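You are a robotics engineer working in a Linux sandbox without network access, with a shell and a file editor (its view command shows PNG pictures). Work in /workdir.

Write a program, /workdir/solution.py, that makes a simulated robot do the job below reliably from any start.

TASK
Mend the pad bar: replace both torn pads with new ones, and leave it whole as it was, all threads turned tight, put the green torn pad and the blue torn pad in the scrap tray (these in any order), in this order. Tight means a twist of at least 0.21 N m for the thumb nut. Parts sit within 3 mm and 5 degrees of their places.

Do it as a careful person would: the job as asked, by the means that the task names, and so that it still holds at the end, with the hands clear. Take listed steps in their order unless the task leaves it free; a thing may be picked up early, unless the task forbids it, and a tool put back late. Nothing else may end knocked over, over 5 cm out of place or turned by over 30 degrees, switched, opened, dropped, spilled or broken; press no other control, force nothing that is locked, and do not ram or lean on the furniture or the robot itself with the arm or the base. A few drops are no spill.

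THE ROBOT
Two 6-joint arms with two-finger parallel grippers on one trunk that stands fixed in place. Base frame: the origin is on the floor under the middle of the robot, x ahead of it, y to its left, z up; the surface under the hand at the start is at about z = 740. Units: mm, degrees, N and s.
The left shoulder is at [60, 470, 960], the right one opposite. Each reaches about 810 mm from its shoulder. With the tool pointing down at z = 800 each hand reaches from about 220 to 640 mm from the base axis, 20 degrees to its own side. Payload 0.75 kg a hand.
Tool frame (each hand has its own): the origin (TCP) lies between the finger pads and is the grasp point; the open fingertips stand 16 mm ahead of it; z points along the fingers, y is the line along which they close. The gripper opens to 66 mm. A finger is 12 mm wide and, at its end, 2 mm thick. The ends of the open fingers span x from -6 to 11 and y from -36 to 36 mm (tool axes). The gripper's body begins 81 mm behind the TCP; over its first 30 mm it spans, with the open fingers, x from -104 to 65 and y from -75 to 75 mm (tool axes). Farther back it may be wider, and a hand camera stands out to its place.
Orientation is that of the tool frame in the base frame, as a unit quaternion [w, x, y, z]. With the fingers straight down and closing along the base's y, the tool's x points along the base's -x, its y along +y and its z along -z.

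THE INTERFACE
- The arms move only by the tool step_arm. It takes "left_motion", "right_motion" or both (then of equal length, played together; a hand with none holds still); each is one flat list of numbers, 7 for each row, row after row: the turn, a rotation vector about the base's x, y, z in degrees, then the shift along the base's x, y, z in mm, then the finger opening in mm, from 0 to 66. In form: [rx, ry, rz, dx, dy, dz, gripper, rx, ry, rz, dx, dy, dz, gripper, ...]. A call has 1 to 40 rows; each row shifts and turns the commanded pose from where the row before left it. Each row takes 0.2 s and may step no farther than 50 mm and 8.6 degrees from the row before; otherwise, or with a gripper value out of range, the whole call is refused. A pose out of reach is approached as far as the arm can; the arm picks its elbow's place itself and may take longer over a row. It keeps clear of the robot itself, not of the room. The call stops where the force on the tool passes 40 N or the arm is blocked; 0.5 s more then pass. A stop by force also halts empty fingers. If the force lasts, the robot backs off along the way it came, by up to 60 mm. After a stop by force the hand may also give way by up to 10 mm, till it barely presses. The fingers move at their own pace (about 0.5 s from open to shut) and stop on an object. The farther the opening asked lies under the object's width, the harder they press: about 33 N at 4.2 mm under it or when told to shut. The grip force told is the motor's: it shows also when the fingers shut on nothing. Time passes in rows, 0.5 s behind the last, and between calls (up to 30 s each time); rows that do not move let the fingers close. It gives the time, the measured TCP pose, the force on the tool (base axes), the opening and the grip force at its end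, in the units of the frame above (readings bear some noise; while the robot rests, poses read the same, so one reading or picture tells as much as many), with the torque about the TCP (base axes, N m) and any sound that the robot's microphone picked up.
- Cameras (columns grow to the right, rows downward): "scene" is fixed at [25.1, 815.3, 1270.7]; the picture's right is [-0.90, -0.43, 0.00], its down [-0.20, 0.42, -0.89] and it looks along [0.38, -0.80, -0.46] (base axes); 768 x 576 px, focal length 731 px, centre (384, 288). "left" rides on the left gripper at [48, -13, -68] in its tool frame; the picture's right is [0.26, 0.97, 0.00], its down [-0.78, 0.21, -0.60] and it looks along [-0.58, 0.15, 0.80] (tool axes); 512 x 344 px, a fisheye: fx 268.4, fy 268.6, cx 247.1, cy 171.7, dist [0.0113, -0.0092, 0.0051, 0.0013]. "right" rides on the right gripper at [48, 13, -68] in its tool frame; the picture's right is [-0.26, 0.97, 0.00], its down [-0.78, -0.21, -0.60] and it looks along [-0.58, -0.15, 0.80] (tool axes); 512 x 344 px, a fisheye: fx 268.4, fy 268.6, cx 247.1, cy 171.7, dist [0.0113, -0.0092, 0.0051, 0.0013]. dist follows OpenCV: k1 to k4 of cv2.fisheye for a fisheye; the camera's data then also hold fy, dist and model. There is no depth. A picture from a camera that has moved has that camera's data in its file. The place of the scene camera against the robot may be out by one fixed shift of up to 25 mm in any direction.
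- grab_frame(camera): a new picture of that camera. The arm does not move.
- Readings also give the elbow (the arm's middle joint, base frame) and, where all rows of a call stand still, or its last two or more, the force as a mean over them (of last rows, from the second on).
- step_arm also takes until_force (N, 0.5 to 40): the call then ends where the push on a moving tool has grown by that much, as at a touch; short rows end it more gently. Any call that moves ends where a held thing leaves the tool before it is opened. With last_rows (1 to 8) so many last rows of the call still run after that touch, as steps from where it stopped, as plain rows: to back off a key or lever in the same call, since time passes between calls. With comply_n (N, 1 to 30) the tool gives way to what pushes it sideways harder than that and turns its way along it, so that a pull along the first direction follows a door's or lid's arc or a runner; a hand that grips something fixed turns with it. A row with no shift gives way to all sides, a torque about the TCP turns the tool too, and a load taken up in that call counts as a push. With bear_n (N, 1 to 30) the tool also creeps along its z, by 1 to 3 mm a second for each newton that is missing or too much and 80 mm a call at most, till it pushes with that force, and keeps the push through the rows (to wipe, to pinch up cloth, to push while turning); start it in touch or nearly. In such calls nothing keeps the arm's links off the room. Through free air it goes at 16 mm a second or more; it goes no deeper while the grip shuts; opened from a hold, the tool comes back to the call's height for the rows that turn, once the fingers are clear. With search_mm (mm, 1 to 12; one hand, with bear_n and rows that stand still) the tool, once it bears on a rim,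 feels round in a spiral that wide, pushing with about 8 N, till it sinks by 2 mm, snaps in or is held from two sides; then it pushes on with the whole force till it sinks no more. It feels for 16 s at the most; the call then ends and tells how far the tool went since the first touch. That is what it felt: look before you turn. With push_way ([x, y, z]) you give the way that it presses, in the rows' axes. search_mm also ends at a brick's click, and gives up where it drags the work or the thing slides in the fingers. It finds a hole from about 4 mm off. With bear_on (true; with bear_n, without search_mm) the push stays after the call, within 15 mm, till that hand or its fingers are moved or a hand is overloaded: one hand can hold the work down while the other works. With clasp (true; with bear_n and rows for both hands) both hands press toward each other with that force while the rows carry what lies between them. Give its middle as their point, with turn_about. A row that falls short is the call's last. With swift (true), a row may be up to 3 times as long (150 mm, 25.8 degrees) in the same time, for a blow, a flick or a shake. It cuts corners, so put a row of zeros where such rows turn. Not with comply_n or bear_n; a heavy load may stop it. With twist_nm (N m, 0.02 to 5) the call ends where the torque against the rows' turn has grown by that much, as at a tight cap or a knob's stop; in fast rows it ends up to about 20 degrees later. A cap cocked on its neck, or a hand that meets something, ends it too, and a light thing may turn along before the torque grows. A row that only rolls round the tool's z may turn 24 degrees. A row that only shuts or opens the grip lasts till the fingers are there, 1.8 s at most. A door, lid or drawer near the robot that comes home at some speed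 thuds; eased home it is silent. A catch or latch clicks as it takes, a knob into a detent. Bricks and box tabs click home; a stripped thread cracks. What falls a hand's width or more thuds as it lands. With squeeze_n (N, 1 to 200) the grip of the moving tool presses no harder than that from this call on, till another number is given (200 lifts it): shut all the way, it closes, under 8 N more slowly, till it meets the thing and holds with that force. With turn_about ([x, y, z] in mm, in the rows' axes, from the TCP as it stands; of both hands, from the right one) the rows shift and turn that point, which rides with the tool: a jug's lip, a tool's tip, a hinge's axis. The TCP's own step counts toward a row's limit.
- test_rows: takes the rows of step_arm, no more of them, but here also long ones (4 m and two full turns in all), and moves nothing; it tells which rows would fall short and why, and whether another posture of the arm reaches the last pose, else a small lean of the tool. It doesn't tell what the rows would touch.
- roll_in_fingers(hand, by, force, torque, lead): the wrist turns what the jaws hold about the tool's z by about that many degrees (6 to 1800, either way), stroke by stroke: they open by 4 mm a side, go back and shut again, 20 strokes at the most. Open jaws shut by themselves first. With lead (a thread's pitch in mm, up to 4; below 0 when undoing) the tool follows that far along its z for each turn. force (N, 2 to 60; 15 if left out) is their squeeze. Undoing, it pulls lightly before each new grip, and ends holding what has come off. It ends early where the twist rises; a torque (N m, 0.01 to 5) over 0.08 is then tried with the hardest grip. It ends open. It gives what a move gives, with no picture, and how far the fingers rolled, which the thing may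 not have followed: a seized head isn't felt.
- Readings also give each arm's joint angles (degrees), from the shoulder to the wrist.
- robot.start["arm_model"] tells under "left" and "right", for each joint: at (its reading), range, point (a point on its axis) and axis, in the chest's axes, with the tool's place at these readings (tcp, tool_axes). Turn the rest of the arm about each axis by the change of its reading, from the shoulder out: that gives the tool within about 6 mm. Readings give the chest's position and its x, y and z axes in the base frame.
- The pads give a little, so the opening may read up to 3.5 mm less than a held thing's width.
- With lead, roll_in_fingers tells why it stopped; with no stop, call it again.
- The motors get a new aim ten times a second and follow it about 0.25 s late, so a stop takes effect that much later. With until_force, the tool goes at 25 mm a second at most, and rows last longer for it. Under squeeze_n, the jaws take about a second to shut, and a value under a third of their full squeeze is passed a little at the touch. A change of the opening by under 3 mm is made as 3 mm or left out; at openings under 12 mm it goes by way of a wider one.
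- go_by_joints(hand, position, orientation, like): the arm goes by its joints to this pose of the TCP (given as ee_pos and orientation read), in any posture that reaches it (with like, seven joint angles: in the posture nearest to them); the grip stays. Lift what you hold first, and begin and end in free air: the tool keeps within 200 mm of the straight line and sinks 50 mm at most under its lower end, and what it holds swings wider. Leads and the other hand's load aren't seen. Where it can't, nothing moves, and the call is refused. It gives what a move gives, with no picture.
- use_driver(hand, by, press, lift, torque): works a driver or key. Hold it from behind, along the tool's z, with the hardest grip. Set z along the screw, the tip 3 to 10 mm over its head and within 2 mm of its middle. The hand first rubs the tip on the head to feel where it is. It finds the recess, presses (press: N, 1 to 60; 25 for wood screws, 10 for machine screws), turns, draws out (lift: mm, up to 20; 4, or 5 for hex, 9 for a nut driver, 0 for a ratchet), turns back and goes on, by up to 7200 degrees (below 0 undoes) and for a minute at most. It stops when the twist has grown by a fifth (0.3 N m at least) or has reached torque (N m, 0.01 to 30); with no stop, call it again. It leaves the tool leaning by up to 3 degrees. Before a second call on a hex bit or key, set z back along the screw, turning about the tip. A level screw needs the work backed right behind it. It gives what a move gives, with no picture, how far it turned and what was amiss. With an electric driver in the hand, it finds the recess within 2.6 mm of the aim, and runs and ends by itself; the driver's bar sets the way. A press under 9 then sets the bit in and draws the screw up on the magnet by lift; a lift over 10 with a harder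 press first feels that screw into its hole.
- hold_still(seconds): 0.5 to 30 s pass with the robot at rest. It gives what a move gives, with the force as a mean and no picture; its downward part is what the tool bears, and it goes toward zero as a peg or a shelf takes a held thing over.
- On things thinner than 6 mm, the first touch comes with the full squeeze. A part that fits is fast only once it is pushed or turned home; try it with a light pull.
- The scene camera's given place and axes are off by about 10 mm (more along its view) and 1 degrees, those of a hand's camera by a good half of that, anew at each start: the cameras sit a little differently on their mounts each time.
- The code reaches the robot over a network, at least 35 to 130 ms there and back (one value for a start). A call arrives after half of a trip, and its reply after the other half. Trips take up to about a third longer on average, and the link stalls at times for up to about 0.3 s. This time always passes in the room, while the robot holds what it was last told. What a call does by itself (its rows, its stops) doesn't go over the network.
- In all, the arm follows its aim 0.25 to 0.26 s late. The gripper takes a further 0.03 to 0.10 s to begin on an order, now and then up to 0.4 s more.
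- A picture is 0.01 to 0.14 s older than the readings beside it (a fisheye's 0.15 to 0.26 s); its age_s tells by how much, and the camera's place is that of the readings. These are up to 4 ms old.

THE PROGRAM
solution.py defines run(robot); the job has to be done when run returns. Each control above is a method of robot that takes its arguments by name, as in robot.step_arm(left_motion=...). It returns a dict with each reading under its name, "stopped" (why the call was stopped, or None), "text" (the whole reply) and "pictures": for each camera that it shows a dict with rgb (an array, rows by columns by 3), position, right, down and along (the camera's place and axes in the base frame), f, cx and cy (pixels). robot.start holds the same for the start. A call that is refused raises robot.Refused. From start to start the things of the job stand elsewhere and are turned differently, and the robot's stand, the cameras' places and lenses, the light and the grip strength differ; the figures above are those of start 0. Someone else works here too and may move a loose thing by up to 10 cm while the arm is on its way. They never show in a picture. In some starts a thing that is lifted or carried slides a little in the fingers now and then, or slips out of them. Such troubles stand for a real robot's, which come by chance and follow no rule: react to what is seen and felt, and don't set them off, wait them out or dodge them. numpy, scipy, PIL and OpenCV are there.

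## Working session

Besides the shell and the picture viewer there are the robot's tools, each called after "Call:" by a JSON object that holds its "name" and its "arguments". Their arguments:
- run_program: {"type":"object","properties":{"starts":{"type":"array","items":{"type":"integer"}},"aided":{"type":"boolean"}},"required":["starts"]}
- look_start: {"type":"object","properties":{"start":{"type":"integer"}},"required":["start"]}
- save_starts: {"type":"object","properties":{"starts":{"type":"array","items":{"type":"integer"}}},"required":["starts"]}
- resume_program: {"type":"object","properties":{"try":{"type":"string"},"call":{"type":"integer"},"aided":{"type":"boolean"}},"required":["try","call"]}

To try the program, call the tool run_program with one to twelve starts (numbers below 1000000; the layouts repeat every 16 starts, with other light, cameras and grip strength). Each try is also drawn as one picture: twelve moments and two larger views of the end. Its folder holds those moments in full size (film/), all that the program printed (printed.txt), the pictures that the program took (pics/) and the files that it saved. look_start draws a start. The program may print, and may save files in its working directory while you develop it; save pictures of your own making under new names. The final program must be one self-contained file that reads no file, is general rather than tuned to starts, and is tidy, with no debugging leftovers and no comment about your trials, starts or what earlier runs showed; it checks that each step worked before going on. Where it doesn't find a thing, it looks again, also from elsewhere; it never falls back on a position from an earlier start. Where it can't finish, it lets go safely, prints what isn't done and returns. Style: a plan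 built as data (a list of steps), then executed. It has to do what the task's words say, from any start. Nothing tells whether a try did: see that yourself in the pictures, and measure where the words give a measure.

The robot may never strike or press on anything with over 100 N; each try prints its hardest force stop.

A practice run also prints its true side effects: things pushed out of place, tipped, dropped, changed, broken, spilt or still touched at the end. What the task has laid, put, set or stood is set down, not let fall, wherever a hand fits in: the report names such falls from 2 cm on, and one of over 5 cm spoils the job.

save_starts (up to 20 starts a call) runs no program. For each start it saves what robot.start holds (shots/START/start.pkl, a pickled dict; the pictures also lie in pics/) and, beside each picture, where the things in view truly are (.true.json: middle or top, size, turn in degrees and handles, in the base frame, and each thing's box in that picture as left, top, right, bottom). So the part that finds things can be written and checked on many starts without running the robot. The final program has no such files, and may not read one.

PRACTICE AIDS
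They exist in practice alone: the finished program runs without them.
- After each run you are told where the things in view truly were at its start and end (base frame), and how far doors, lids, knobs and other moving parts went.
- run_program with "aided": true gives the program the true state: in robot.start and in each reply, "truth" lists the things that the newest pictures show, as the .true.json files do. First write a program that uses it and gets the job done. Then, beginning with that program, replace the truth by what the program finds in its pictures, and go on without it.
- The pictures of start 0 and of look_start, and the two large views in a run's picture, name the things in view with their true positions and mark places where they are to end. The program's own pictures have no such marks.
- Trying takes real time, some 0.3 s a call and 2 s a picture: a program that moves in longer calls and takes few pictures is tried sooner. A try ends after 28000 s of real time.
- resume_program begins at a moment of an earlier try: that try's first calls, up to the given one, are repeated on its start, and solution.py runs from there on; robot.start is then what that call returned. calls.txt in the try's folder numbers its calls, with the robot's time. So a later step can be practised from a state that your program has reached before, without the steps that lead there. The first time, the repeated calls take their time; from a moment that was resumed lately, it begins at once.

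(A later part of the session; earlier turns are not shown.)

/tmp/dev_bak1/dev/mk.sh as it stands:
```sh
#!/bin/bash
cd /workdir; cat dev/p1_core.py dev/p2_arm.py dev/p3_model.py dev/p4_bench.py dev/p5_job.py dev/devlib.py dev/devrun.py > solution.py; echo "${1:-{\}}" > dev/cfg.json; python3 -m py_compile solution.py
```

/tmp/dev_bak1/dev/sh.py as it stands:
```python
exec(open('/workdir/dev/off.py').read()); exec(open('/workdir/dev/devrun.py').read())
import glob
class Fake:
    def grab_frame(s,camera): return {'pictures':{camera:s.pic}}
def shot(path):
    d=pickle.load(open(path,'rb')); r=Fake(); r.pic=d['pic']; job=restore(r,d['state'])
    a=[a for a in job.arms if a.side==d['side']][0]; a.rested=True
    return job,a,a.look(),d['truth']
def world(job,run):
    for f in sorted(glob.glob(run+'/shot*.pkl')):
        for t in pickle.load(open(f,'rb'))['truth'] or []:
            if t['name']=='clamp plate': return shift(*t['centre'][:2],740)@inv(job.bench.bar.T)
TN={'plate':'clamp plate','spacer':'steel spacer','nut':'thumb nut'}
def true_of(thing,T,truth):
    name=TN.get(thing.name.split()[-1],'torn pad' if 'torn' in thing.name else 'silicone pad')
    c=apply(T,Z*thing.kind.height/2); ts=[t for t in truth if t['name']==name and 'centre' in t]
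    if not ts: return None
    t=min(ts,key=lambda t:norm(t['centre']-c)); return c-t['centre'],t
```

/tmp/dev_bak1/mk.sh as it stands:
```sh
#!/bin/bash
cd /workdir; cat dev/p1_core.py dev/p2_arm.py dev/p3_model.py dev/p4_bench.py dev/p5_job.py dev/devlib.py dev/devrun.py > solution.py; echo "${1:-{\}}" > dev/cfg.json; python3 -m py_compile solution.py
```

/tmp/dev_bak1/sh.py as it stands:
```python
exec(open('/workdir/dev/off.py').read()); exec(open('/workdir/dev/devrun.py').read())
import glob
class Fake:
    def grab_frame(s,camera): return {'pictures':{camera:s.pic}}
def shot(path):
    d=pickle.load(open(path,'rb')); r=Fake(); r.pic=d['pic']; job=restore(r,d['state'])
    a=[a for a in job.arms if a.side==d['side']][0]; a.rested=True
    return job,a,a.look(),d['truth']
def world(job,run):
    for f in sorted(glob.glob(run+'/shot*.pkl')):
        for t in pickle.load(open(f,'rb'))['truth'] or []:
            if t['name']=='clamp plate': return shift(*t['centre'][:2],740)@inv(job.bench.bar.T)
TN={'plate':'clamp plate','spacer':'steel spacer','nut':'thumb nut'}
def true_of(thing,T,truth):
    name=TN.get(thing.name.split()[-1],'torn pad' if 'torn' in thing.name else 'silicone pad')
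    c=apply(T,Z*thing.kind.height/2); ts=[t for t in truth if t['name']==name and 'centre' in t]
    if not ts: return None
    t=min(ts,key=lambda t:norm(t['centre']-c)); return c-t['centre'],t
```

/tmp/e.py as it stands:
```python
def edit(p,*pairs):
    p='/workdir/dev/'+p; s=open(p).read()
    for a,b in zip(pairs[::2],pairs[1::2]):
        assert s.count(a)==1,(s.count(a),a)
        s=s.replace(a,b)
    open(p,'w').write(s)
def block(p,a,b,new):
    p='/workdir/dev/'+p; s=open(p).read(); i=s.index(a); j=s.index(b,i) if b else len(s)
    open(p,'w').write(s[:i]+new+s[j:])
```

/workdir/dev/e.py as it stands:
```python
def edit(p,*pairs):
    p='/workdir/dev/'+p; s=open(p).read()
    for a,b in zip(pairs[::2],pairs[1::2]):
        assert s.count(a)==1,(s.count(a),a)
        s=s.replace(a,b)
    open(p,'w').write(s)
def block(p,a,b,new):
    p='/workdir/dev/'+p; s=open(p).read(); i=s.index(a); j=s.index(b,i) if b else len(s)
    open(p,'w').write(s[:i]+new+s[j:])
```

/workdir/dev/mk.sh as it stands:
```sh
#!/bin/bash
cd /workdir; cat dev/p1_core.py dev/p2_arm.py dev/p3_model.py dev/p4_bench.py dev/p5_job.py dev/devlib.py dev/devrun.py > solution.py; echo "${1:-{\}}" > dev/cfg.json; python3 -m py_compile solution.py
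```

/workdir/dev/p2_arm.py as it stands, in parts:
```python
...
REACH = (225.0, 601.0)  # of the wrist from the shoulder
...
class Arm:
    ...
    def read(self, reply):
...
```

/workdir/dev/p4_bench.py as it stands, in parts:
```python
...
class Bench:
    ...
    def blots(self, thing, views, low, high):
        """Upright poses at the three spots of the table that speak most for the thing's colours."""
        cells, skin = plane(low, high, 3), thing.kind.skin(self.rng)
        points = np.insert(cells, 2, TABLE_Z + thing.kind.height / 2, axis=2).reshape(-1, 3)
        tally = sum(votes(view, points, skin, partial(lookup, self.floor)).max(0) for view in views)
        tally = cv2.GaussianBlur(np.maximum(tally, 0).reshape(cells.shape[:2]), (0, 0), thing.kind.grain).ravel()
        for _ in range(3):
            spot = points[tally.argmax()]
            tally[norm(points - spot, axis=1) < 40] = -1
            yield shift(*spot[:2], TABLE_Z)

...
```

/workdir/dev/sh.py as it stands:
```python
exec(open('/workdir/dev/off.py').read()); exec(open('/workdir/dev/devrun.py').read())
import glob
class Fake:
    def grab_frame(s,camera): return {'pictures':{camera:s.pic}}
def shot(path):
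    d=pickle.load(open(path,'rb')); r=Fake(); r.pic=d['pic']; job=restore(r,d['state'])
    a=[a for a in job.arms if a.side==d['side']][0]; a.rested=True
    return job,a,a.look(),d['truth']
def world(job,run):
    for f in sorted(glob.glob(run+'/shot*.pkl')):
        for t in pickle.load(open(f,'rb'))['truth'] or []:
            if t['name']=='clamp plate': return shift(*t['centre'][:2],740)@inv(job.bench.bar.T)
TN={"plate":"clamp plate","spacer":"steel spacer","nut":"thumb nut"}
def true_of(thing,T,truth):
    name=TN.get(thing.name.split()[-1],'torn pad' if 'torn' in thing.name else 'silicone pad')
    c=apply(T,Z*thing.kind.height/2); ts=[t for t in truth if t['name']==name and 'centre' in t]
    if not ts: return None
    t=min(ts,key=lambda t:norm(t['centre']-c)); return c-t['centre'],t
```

```bash
cd /workdir; cat dev/p3_model.py; cat dev/devrun.py; cat dev/ws.py; cat dev/rep.py
```

```text
# ---------------------------------------------------------------- the things (origins under their middles)

TABLE_Z = 740.0
BASE_TOP, PLATE_SEAT, SPACER_SEAT, NUT_SEAT, STUD_TOP = 20.0, 32.0, 40.0, 64.0, 76.0
THREAD, FREE, TURNS = 7.5, 2130.0, 2350.0  # from tight to free: a nut's rise, its least and its usual turn
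STUD_Y = {"left": 142.0, "right": -142.0}
SLOT_Y = {"green": 96.0, "red": 32.0, "white": -32.0, "blue": -96.0}
DOME = [(18.8, 12), (18.6, 19.1), (17.6, 25.2), (15.8, 31.2), (13.55, 36.3), (10.65, 40.3), (7.85, 43.7), (4.75, 45.7), (.1, 46.4)]
BOTH = (-1, 1)


@dataclass(eq=False)
class Kind:
    solids: list
    marks: list                   # groups of (colour, points) by which it is found
    period: float = 360           # the range of turns that can be told apart, or in which it stands
    berth: float = 8              # the room that hands keep from it
    pinch: tuple = (3.5, 12, 0)   # x and z of the point between the fingers that takes it, and its height on it
    grips: tuple = ()             # the hand's turns against it
    opening: float = OPEN
    width: tuple = (0, 0)         # what the opening may read when it is held
    entry: float = 0              # how far above its seat in the bar it first meets a rim
    play: float = 0               # how far off it may be there and still go in
    slack: float = 0              # how far above its seat it may seem to be when it is in
    weight: float = 0
    squash: float = 0             # the share by which it gets narrower between the fingers
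    toppled: list = None          # its solids as they show when it has toppled, if they differ
    tips: tuple = ()              # the tilts at which it comes to rest when it topples
    flips: bool = False           # it is the same upside down

    def __post_init__(self):
        self.points = np.vstack([solid.points for solid in self.solids])
        self.radius = norm(self.points[:, :2], axis=1).max()
        low, high = self.points.min(0), self.points.max(0)
        self.height, self.grain = high[2], np.clip(self.radius / 12, 1.5, 6)
        self.squeezed = [[solid.scaled(1 - self.squash * axis) for solid in self.solids] for axis in (X, Y)]
        self.cloud = grid(*(np.linspace(a, b, int((b - a) / 15) + 2) for a, b in zip(low, high)))

    def skin(self, rng):
        """About a hundred points just under its surface, by colour."""
        points, skin = rng.uniform(self.cloud[0], self.cloud[-1], (3000, 3)), {}
        for solid in self.toppled or self.solids:
            colour = COLOUR["black"] if solid.tint == "any" else solid.colour
            skin[colour] = skin.get(colour, False) | (abs(solid.distance(points) + 2) < 1)
        return {colour: points[under][:120 // len(skin)] for colour, under in skin.items() if under.sum() > 20}

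    def grasp(self, yaw, lean):
        """The hand's pose against the thing."""
        x, z, height = self.pinch
        return shift(z=height) @ yawed(yaw) @ pose(rot(Y * lean) @ DOWN) @ shift(-x, 0, -z)

    def nearest(self, T, like):
        """Of the poses in which it looks as at T, the one that is most upright and turned most like another."""
        if self.flips:
            T = max(T, T @ pose(DOWN, Z * self.height), key=lambda flip: flip[2, 2] + .1 * flip[:3, 2] @ like[:3, 2])
        R = T[:3, :3].T @ like[:3, :3]
        turn = np.degrees(np.arctan2(R[1, 0] - R[0, 1], R[0, 0] + R[1, 1]))
        return T @ yawed(turn - wrap(turn, self.period) if self.period else turn)

    def tipped(self, T):
        """The poses in which it can lie tipped over, with its middle about that of T."""
        at, middle = shift(*apply(T, Z * self.height / 2)), shift(z=-self.height / 2)
        for tip, yaw in product(self.tips, range(0, 180 if self.flips else 360, 30)):
            lie = at @ yawed(yaw) @ pose(rot(Y * tip)) @ middle
            low = apply(lie, self.points)[:, 2].min() - TABLE_Z
            yield shift(z=-low * (low < 9)) @ lie

    def yaws(self, step):
        return np.arange(-self.period / 2, self.period / 2 or 1, step)


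def around(x, y, z):
    return np.vstack([grid((-x, x), (-.7 * y, 0, .7 * y), [z]), grid((-.7 * x, 0, .7 * x), (-y, y), [z])])


def pad(colour, torn=False):
    solids = [box((-23.9, 23.9), (-23.9, 23.9), (0, 12), "wood"), lathe(DOME, colour)]
    if torn:
        solids = [solids[0], lathe(DOME[:4], colour), lathe(DOME[3:], "any", traced=False)]
    marks = [(colour, ring(15, 16, 8)), ("black" if torn else colour, ring(4, 41, 6)),
             ("wood", grid((-20, 20), (-20, 20), [12])), ("table", around(31, 31, 6))]
    return Kind(solids, marks, 90, pinch=(3.5, 12, 7.5), grips=(0, 90, 180, 270), width=(41, 50), entry=4, play=.7,
                slack=1.1, weight=.4, squash=.032, tips=(90, 114))


BASE = Kind(
    [box((-46.85, 33.05), (-160.8, 160.8), (19.9, 20), "metal"),
     box((-46.85, 33.05), (-160.8, 160.8), (-20, 19.8), "table", traced=False)]
    + [box((-44.3, -33.2), (y - 20.1, y + 20.1), (20.1, 20.2), colour, traced=colour != "white") for colour, y in SLOT_Y.items()]
    + [box((-11.4, 11.4), (s * 160.8, s * 181), (3.1, 3.2), "metal") for s in BOTH]
    + [box((-27.5, 27.5), (y + s * 24.7, y + s * 27.5), (20, 23), "metal", traced=False)
       for y in SLOT_Y.values() for s in BOTH]
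    + [lathe([(4, 20), (4, 75), (3, 76)], at=(0, y), sides=12) for y in STUD_Y.values()],
    [("red", np.vstack([ring(9, 80, 4, (0, y)) for y in STUD_Y.values()] + [ring(8, 50, 4, (0, SLOT_Y["red"]))])),
     ("white", ring(8, 50, 4, (0, SLOT_Y["white"]))), ("black", grid((-19, 19), (-125, -64, 0, 64, 125), [40])),
     ("table", grid((-68, 52), (-140, -70, 0, 70, 140), [20]))],
    berth=1.5)
PLATE = Kind(
    [box((-26.9, 26.9), (-158, 158), (0, 8), "black", bores=[(y, 19.9) for y in SLOT_Y.values()])],
    [("black", grid((-17, 0, 17), (-150, -128, -64, 0, 64, 128, 150), [8])),
     ("table", grid((-8, 8), SLOT_Y.values(), [4])), ("table", around(38, 168, 4))],
    180, 3, (3.5, 12, 5), (90, 270), OPEN, (50, 57), STUD_TOP - PLATE_SEAT, 1.2, 2, .9, flips=True)
SPACER = Kind(
    [lathe([(9, 23.9), (9, 24)], "chrome"), lathe([(5, 24.1), (5, 24.2)], "any"), lathe([(9, 0), (9, 23.8)], "table", traced=False)],
    [("chrome", ring(7, 24, 10)), ("table", ring(13, 24, 10))],
    0, 4, (3.5, 12, 10), tuple(range(0, 360, 30)), 36, (13, 20), STUD_TOP - SPACER_SEAT, 2, 5, .3,
    toppled=[lathe([(8.4, .3), (8.4, 23.7)], "chrome")], tips=(90,), flips=True)
KNOB = [lathe([(13.8, 8), (13.8, 18.7)], "red"), lathe([(4.15, 19.6), (4.15, 19.7)], "any")] + [
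    lathe([(5, 8), (5, 18.7)], "red", 11 * rot(Z * a)[:2, 0], 12) for a in range(30, 390, 60)]
NUT = Kind(
    KNOB + [lathe([(7, 0), (7, 8)])],
    [("red", ring(9, 17, 8)), ("red", apply(yawed(30), ring(14.3, 19, 6))), ("table", ring(23, 14, 10))],
    60, 4, (.7, 5.8, 13.8), tuple(range(30, 390, 60)), 44, (24, 33), STUD_TOP - NUT_SEAT - THREAD, 1.3, 2, .1,
    toppled=KNOB + [lathe([(7.5, 0), (7.5, 8)], "wood")], tips=(41, 90))
TRAY = Kind(
    [box((-82, 82), (-57, 57), (0, 1), "yellow", traced=False)]
    + [box((s * 82, s * 85), (-50, 50), (0, 30), "yellow") for s in BOTH]
    + [box((-75, 75), (s * 57, s * 60), (0, 30), "yellow") for s in BOTH]
    + [Solid([(s * x, t * y, z) for x, y in ((75, 60), (72, 57), (82, 47), (85, 50), (82, 57)) for z in (0, 30)],
             "yellow", False) for s in BOTH for t in BOTH],
    [("yellow", around(78, 53, 30)), ("table", around(96, 71, 26))],
    180, 4)
TRAY_FLOOR = 4.0
LEAFLET = Kind(
    [Solid([(x, y, z) for x, z in ((-96, 0), (57, 265), (96, 0)) for y in (-210, 210)], "white")],
    [("white", np.vstack([grid([-96 + z * 153 / 265], np.linspace(-200, 200, 11), [z]) for z in (8, 70, 140)])),
     ("table", grid([-106], np.linspace(-200, 200, 9), [0])), ("table", grid((-90, -70), (-222, 222), [0]))],
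    period=100, berth=15)


# Where a thing can be. In the bar it is at its seat or right over it; of a lost one, only its last pose is known.
IN_BAR, ON_TABLE, IN_TRAY, ASTRAY, LOST = "in the bar", "on the table", "in the tray", "astray", "lost"


class Thing:
    def __init__(self, name, kind, seat=None):
        self.name, self.kind, self.seat = name, kind, seat
        self.T, self.place = None, LOST
        self.firm = False  # it sits at its seat and its pose is sure, so it serves as a landmark
        self.undone = 0.0  # the degrees by which a nut on its stud is short of tight

    def put(self, T, place):
        self.T, self.place, self.firm = T, place, False

    @property
    def middle(self):
        return apply(self.T, Z * self.kind.height / 2)

    def bodies(self, T=None, hold=None):
        T = self.T if T is None else T
        solids = self.kind.solids if hold is None else self.kind.squeezed[int(abs(hold[1, 1]) > .7)]
        return placed(self.kind.toppled if self.kind.toppled and tilt(T) > 35 else solids, T)


def all_things():
    things = [Thing("bar", BASE, shift()), Thing("plate", PLATE, shift(z=PLATE_SEAT)),
              Thing("tray", TRAY), Thing("leaflet", LEAFLET)]
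    for side, y in STUD_Y.items():
        things += [Thing(f"{side} spacer", SPACER, shift(0, y, SPACER_SEAT)), Thing(f"{side} nut", NUT, shift(0, y, NUT_SEAT))]
    for colour, y in SLOT_Y.items():
        seat = shift(0, y, BASE_TOP)
        if colour in ("green", "blue"):
            things += [Thing(f"torn {colour} pad", pad(colour, True), seat), Thing(f"new {colour} pad", pad(colour), seat)]
        else:
            things.append(Thing(f"{colour} pad", pad(colour), seat))
    return {thing.name: thing for thing in things}


import os, json, traceback
def state_of(job,n,step):
    arms=[{**{k:v for k,v in a.__dict__.items() if k not in('robot','load')},'load':a.load and a.load.name} for a in job.arms]
    things={k:{x:y for x,y in t.__dict__.items() if x not in('kind','seat')} for k,t in job.things.items()}
    return dict(arms=arms,things=things,floor=job.bench.floor,kept=job.bench.kept,out=[a.side for a in job.out],n=n,step=step)
def restore(robot,st):
    job=Job.__new__(Job); job.arms=[]
    for d in st['arms']:
        a=Arm.__new__(Arm); a.__dict__.update(d); a.robot=robot; a.__dict__.setdefault('pinched',5); job.arms.append(a)
        if a.lag.ndim==2: a.lag=a.lag[:,0]+(a.lag[:,1]-SAG)*np.array([0,-8,-4.7,0,0,0])
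    job.bench=Bench(job.arms); job.things=job.bench.things; job.bench.floor=st['floor']; job.bench.kept=st.get('kept',0)
    job.sweeps=0
    for k,d in st['things'].items():
        t=job.things[k]; t.__dict__.update(d)
        if 'place' not in d: t.place=LOST if t.T is None or t.lost else ON_TABLE if t.T[2,3]<742 else IN_BAR if t.T[2,3]>755 or t.kind is BASE else IN_TRAY
    job.things['bar'].place=LOST if job.things['bar'].T is None else IN_BAR
    for a in job.arms: a.load=a.load and job.things[a.load]
    job.out=[a for a in job.arms if a.side in st['out']]
    return job
def run(robot):
    cfg=json.load(open('/workdir/dev/cfg.json'))
    robot=Spy(robot); logf=open('log.txt','w'); shots=[]
    def log(*a):
        print('%4d %5.0f'%(robot.n,robot.t),*[('%.2f'%x if isinstance(x,float) else x) for x in a],file=logf,flush=True)
    def jnote(s,*a):
        log(*a)
        if a[0]=='screw' and a[1]<400 and cfg.get('yaw'):
            arm=job.out[0]; tr=robot.r.grab_frame(camera=arm.side).get('truth') or []
            ts=[t for t in tr if t['name']=='thumb nut' and norm(np.array(t['centre'][:2])-arm.p[:2])<70]
            log('YAW',ts and ts[0]['yaw'],'hand %.0f'%heading(arm.T[:3,1]))
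    Arm.note=Job.note=jnote
    if cfg.get('yaw'): PLAN[19:19]=[('screw','right nut'),('screw','right nut'),('screw','left nut')]
    Bench.note=lambda s,w,t,score,fit: log('   ',w,t.name,'%.2f'%score,*((fit.found,'%.2f'%fit.share,fit.x) if fit else ()))
    look=Arm.look
    def look2(arm):
        v=look(arm); k=len(shots); shots.append(robot.n)
        pickle.dump(dict(pic=robot.picture,truth=robot.truth,side=arm.side,state=state_of(job,robot.n,i)),open(f'shot{robot.n:04d}.pkl','wb')); return v
    Arm.look=look2
    if cfg.get('resume') and robot.start.get('t',0)>0:
        import glob
        sts=[pickle.load(open(f,'rb')) for g in cfg['resume'].split() for f in glob.glob('/workdir/runs/'+g+'.pkl')]; sts=[s.get('state',s) for s in sts]
        st=min(sts,key=lambda s:sum(abs(a['q']-np.array(robot.start[a['side']+'_joint angles'])[JOINTS]).sum() for a in s['arms'])); job=restore(robot,st); robot.n=st['n']; first=st['step']
    else: job=Job(robot); first=0
    t0=time.time(); i=first
    if cfg.get('slip'):
        srng=np.random.default_rng(int(abs(robot.start['left_ee_pos'][0])*100)+cfg.get('seed',0)); send=Arm.send
        due={k:sorted(srng.integers(0,v[1],v[0])) for k,v in cfg['slip'].items()}; cnt={k:0 for k in due}
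        def send2(arm,commands,opening=None):
            k=arm.load and next((k for k in due if k in arm.load.name),None)
            if k and opening is None and len(commands)>1 and arm.width>3:
                cnt[k]+=len(commands)
                if due[k] and cnt[k]>due[k][0]:
                    n=max(len(commands)-(cnt[k]-due[k].pop(0))+1,1); due[k]=[x+60 for x in due[k]]; send(arm,commands[:n]); log('SLIP',arm.load.name,(inv(job.bench.bar.T)@arm.T@arm.hold)[:3,3])
                    send(arm,[arm.command]*2,min(arm.width+10,66)); send(arm,[arm.command]*3,0); raise Stopped('injected slip')
            send(arm,commands,opening)
        Arm.send=send2
    if cfg.get('exec'): exec(open(cfg['exec']).read(),{**globals(),**locals()}); return
    for i in range(first,min(cfg.get('last',99),len(PLAN))):
        pickle.dump(state_of(job,robot.n,i),open(f'step{i}.pkl','wb')); log('=====',i,*PLAN[i])
        try:
            if 'perform' in globals():
                if not perform(job,PLAN[i]): print('FAILED',i,PLAN[i],robot.n); break
            else: getattr(job,PLAN[i][0])(*[job.things[n] for n in PLAN[i][1:]])
        except Exception as e:
            log(traceback.format_exc()); print('FAILED',i,PLAN[i],robot.n,repr(e)); break
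    else: i+=1; pickle.dump(state_of(job,robot.n,i),open(f'step{i}.pkl','wb'))
    import resource; print('steps',i,'real %.0f s'%(time.time()-t0),'cpu %.0f'%time.process_time(),'MB',resource.getrusage(0).ru_maxrss//1000)
# wide search offline: run:from:to:name:truth
exec(open('/workdir/dev/sh.py').read()); Arm.note=lambda *a:None
def views_of(run,a0,a1):
    fs=[f for f in sorted(glob.glob(f'/workdir/runs/{run}/shot*.pkl')) if a0<=int(f[-8:-4])<=a1]; R=[pickle.load(open(f,'rb')) for f in fs]
    fake=Fake(); job=restore(fake,R[-1]['state']); views=[]
    for r in R:
        a=[a for a in job.arms if a.side==r['side']][0]; st=[x for x in r['state']['arms'] if x['side']==a.side][0]; fake.pic=r['pic']; a.q=st['q']; a.width=st['width']; a.rested=True; views.append(a.look())
    return job,views,[int(f[-8:-4]) for f in fs]
if __name__=='__main__':
  for arg in sys.argv[1:]:
    run,a0,a1,name,c=arg.split(':'); job,views,ns=views_of(run,int(a0),int(a1)); t=job.things[name]; b=job.bench; c=np.array(eval(c)); print(ns)
    t.T=shift(400,0,900); g=b.blots; b.blots=lambda *a:(print('   guess',apply(T,Z*12).round(),round(tilt(T))) or T for T in g(*a))
    t0=time.time(); print('sight',b.sight(t,views,*AREA)[0][:3,3])
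    for m,T in b.discover(t,views): print('%.0f'%m,apply(T,Z*12).round(),round(tilt(T)),'off',norm(apply(T,Z*12)-c).round())
    print(time.time()-t0,[(bool(v.shows(c[None]*1.)[1][0]),round(norm(c-v.T[:3,3]))) for v in views])
import sys,glob,re
for d in sorted(glob.glob('/workdir/runs/'+sys.argv[1]+'*')):
    L=open(d+'/log.txt').read().split('\n'); step=''; out=[]; ins=0
    for l in L:
        if '=====' in l: step=l.split('=====')[1].strip()
        if ' insert ' in l: ins+=1
        if 'TROUBLE' in l or 'Error' in l: out.append(f"  [{l.split()[0]}] {step}: {l.split('TROUBLE')[-1].strip()[:90]}")
    print(d.split('/')[-1],'last:',step,'calls',[l for l in L if l[:5].strip().isdigit()][-1].split()[:2],'inserts',ins); 
    if out: print('\n'.join(out[:int(sys.argv[2]) if len(sys.argv)>2 else 6]))
```

```bash
cd /workdir; sed -n 348,446p dev/p1_core.py; sed -n 1,20p dev/p2_arm.py
```

```text
        for span in spans:
            matches, total = [], 0
            for view, points, n, inner, outer in edges(self.D):
                total += len(points)
                if len(points):
                    u = view.pixel(points)
                    offset, ok = seek_edges(view, u, n, inner, outer, span)
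                    matches.append((view, apply(inv(self.D), points[ok]), n[ok], ((u * n).sum(1) + offset)[ok]))
            if sum(len(m[1]) for m in matches) < 6:
                return

            def misses(x):
                D = twist(x, pivot)
                return np.concatenate([(v.pixel(apply(D, p)) * n).sum(1) - goal for v, p, n, goal in matches])

            for scale in np.geomspace(span, max(span / 6, .6), 6):
                r = misses(self.x)
                J = np.column_stack([(misses(self.x + e) - r) * 100 for e in np.eye(6) * .01])
                Jw = J.T / (1 + (r / scale) ** 2) ** 2 / max(scale, 1) ** 2
                self.info = Jw @ J
                self.x = self.x - np.linalg.solve(self.info + weight, Jw @ r + weight @ self.x)
            self.D = twist(self.x, pivot)
        self.found = int((abs(misses(self.x)) < 1.2).sum())
        self.share = self.found / total


def fit_bodies(views, bodies, others, pivot, prior, spans=(10, 5, 3)):
    def edges(D):
        moved = [(solid, D @ T) for solid, T in bodies]
        return [(view, *visible_edges(view, moved, others + view.fingers())) for view in views]

    return Fit(edges, pivot, prior, spans)


def layer(views, cells, z, colour):
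    """For each picture, how well the cells at height z suit a colour, and whether it shows them.

    The table's colour stands for whatever is expected behind the cells.
    """
    points = np.concatenate([cells, np.full_like(cells[..., :1], z)], -1)
    pixels, shown = zip(*(view.shows(points) for view in views))
    like = [view.suits(u, view.coarse(view.known, u) if colour == "table" else COLOUR[colour])
            for view, u in zip(views, pixels)]
    return np.array(like), np.array(shown)


def plane(low, high, step):
    return np.dstack(np.meshgrid(*(np.arange(a, b, step) for a, b in zip(low, high)), indexing="ij")).astype(float)


def search(views, marks, low, high, z, yaws, step, allowed=None):
    """The level pose between low and high at which groups of coloured marks suit the pictures best, and its score."""
    edge = int(max(norm(points[:, :2], axis=1).max() for _, points in marks) / step) + 2
    cells = plane(np.subtract(low, edge * step), np.add(high, edge * step), step)
    inner = cells[edge:-edge, edge:-edge]
    layers = {}
    for colour, points in marks:
        for height in set(points[:, 2]):
            like, shown = layer(views, cells, z + height, colour)
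            layers[colour, height] = ((like * shown).sum(0) + (.05 if colour == "table" else .02)) / (shown.sum(0) + .1)
    usable = 1 if allowed is None else allowed(inner)
    best = (None, -1)
    for yaw in yaws:
        score = usable
        for colour, points in marks:
            steps = np.rint(apply(yawed(yaw), points)[:, :2] / step).astype(int) + edge
            score = score * sum(layers[colour, height][i:i + inner.shape[0], j:j + inner.shape[1]]
                                for (i, j), height in zip(steps, points[:, 2])) / len(points)
        score = cv2.GaussianBlur(score, (3, 3), 0) ** (1 / len(marks))
        if score.max() > best[1]:
            best = shift(*inner[np.unravel_index(score.argmax(), score.shape)], z) @ yawed(yaw), score.max()
    return best


def votes(view, cells, colours, bare):
    """For each of a thing's colours and each point in space, how far a picture speaks for it or against it.

    What is to be expected says nothing, nor does print on white or what lies beyond the table. bare tells where that reaches.
    """
    u, shown = view.shows(cells)
    beyond = np.isinf(view.depth) & (bare(view.at_height(view.lattice(), TABLE_Z)[:, :2]) == 0)
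    known = np.where(beyond | (view.known == COLOUR["white"]), COLOUR["any"], view.known)
    like = np.array([view.suits(u, colour) for colour in colours])
    like = np.minimum(like, np.maximum(1.1 - view.suits(u, view.coarse(known, u)), .4))
    vote = np.maximum(like, np.minimum(like.max(0), .4)) - .4
    return shown * np.minimum(vote, 3 * vote)


def climb(score, poses, turns, rng):
    """The poses after each has been nudged toward a better score, the best first. A nudge of 1 mm goes with these turns."""
    best = score(poses)
    for size in np.geomspace(12, .5, 150):
        steps = rng.normal(0, size, (len(poses), 6)) * (rng.random((len(poses), 6)) < .5)
        tried = poses.copy()
        tried[:, :3, :3] = poses[:, :3, :3] @ Rotation.from_rotvec(steps[:, 3:] * turns).as_matrix()
        tried[:, :3, 3] += steps[:, :3]
        scores = score(tried)
        poses[scores > best], best = tried[scores > best], np.maximum(scores, best)
    return poses[np.argsort(-best)]
# ---------------------------------------------------------------- the arms

JOINTS = [0, 1, 3, 4, 5, 6]
# How many degrees each joint trails its command. A joint's lever is the mm by which a degree of it lifts the hand.
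STICK = np.array([.27, .16, .5, .2, .14, .25])  # by friction
RUB = np.array([0, .07, 0, 0, 0, 0])            # by friction, for each mm of lever
SAG = np.array([0, .16, .07, 0, .04, 0])        # by the arm's weight, for each mm of lever
UNSURE = np.array([1, 1.5, 2.5, 1, 2, 1])       # at most, by what is learnt on the way
GIVE = .04                                      # by each newton of load, for each mm of lever

# Variances of an arm's errors: six joint zeros, the fingers' frame on the wrist (6), droop with reach (2), the stand (3).
DOUBT = np.diag(np.array([3, 1.5, 1.8, 3, 3, 2.5, .8, .6, 1.2, .3, .3, .5, .15, .2, 20, 20, 2]) ** 2)

REACH = (225.0, 601.0)  # of the wrist from the shoulder
HAND = 199.7            # from the wrist to the TCP
STAND = (186.0, 858.0)  # how far forward and up the robot's stand keeps the hands away
OPEN = 66.0
# Three straight edges of the finger on the +y side, measured from its inner face.
FINGER_EDGES = np.array([[(-1.04, -.08, 16), (8.77, -.08, 16)], [(-23.2, 6.11, -45), (-1.04, -.08, 16)],
                         [(8.77, 1.92, 16), (16.98, 19.88, -25)]])
```

```bash
cd /workdir; cp dev/p*.py dev/bak/; python3 - <<'E'
exec(open('dev/e.py').read())
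edit('p4_bench.py','''        """Upright poses at the three spots of the table that speak most for the thing's colours."""''','''        """Upright poses at the three spots within reach that speak most for the thing's colours."""''',
'''        tally = cv2.GaussianBlur(np.maximum(tally, 0).reshape(cells.shape[:2]), (0, 0), thing.kind.grain).ravel()
''','''        tally *= np.any([norm((points - arm.shoulder)[:, :2], axis=1) < REACH[1] + 50 for arm in self.arms], 0)
        tally = cv2.GaussianBlur(np.maximum(tally, 0).reshape(cells.shape[:2]), (0, 0), thing.kind.grain).ravel()
''')
E
python3 dev/rep.py 052_start134 20; grep -n "guess\|FOUND\|find" runs/052_start134/log.txt | tail -5; ls runs/052_start134/shot* | tr '\n' ' ' | sed 's#runs/052_start134/shot##g;s/.pkl//g'
```

```text
052_start134 last: 21 screw left nut calls ['1072', '1567'] inserts 13
  [228] 4 remove right spacer: the right arm stopped: the held thing left the tool
  [322] 4 remove right spacer: the right spacer is nowhere to be seen
  [364] 5 remove plate: the left arm stopped: the held thing left the tool
  [535] 10 fit plate: no hand can move the plate
363: 565   983     find plate 0.61 354 0.95 [ 2.23  1.25 -0.99  0.09 -0.02 -0.27]
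384: 591  1017     find left spacer 0.73 37 0.97 [ 0.29 -0.43 -0.25  0.02  0.02  0.28]
404: 619  1053     find right spacer 0.73 28 0.93 [ 0.16 -0.56 -0.15 -0.    0.01 -5.31]
424: 647  1092     find right nut 0.73 53 0.88 [ 2.95  2.26 -3.79  0.02  0.    6.45]
454: 777  1243     find left nut 0.74 51 0.82 [ 2.16  0.32 -3.28  0.02 -0.01 -2.  ]
0009 0012 0015 0018 0021 0024 0027 0030 0033 0036 0039 0042 0049 0052 0055 0058 0061 0064 0067 0070 0073 0076 0079 0082 0087 0124 0127 0130 0137 0141 0149 0152 0159 0162 0200 0203 0206 0213 0218 0237 0240 0243 0246 0249 0252 0255 0264 0267 0270 0278 0281 0284 0287 0290 0293 0296 0299 0302 0307 0310 0313 0316 0319 0322 0331 0334 0337 0340 0343 0346 0349 0357 0360 0363 0371 0374 0377 0380 0383 0386 0389 0397 0400 0407 0410 0418 0421 0428 0431 0439 0442 0448 0451 0458 0463 0468 0476 0479 0486 0492 0502 0505 0510 0513 0517 0520 0524 0529 0532 0535 0542 0549 0552 0555 0562 0565 0573 0576 0580 0583 0588 0591 0599 0602 0608 0611 0616 0619 0627 0630 0636 0639 0644 0647 0655 0658 0662 0667 0670 0774 0777 0785 0788 0794 0799 0802 0958 0961 1020 1023 1033 1036 1046 1049 1059 1062 1072 
```

```bash
cd /workdir; python3 dev/ws.py '052_start134:278:313:right spacer:(274,398,752)' 2>&1 | tail -12
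```

```text
[278, 281, 284, 287, 290, 293, 296, 299, 302, 307, 310, 313]
sight [495.  228.5 740. ]
   guess [276. 404. 752.] 0
   guess [288. 200. 752.] 0
   guess [324. 329. 752.] 0
14 [273. 399. 754.] 0 off 2.0
11 [328. 326. 748.] 90 off 90.0
8 [ 794. -451.  747.] 90 off 996.0
17.194337844848633 [(True, 286), (True, 256), (False, 291), (False, 305), (True, 325), (False, 347), (True, 380), (True, 493), (False, 451), (False, 831), (False, 808), (False, 706)]
```

```bash
cd /workdir; dev/mk.sh '{"last":13,"seed":1,"slip":{"spacer":[2,130]}}'
```

```text
(no output)
```

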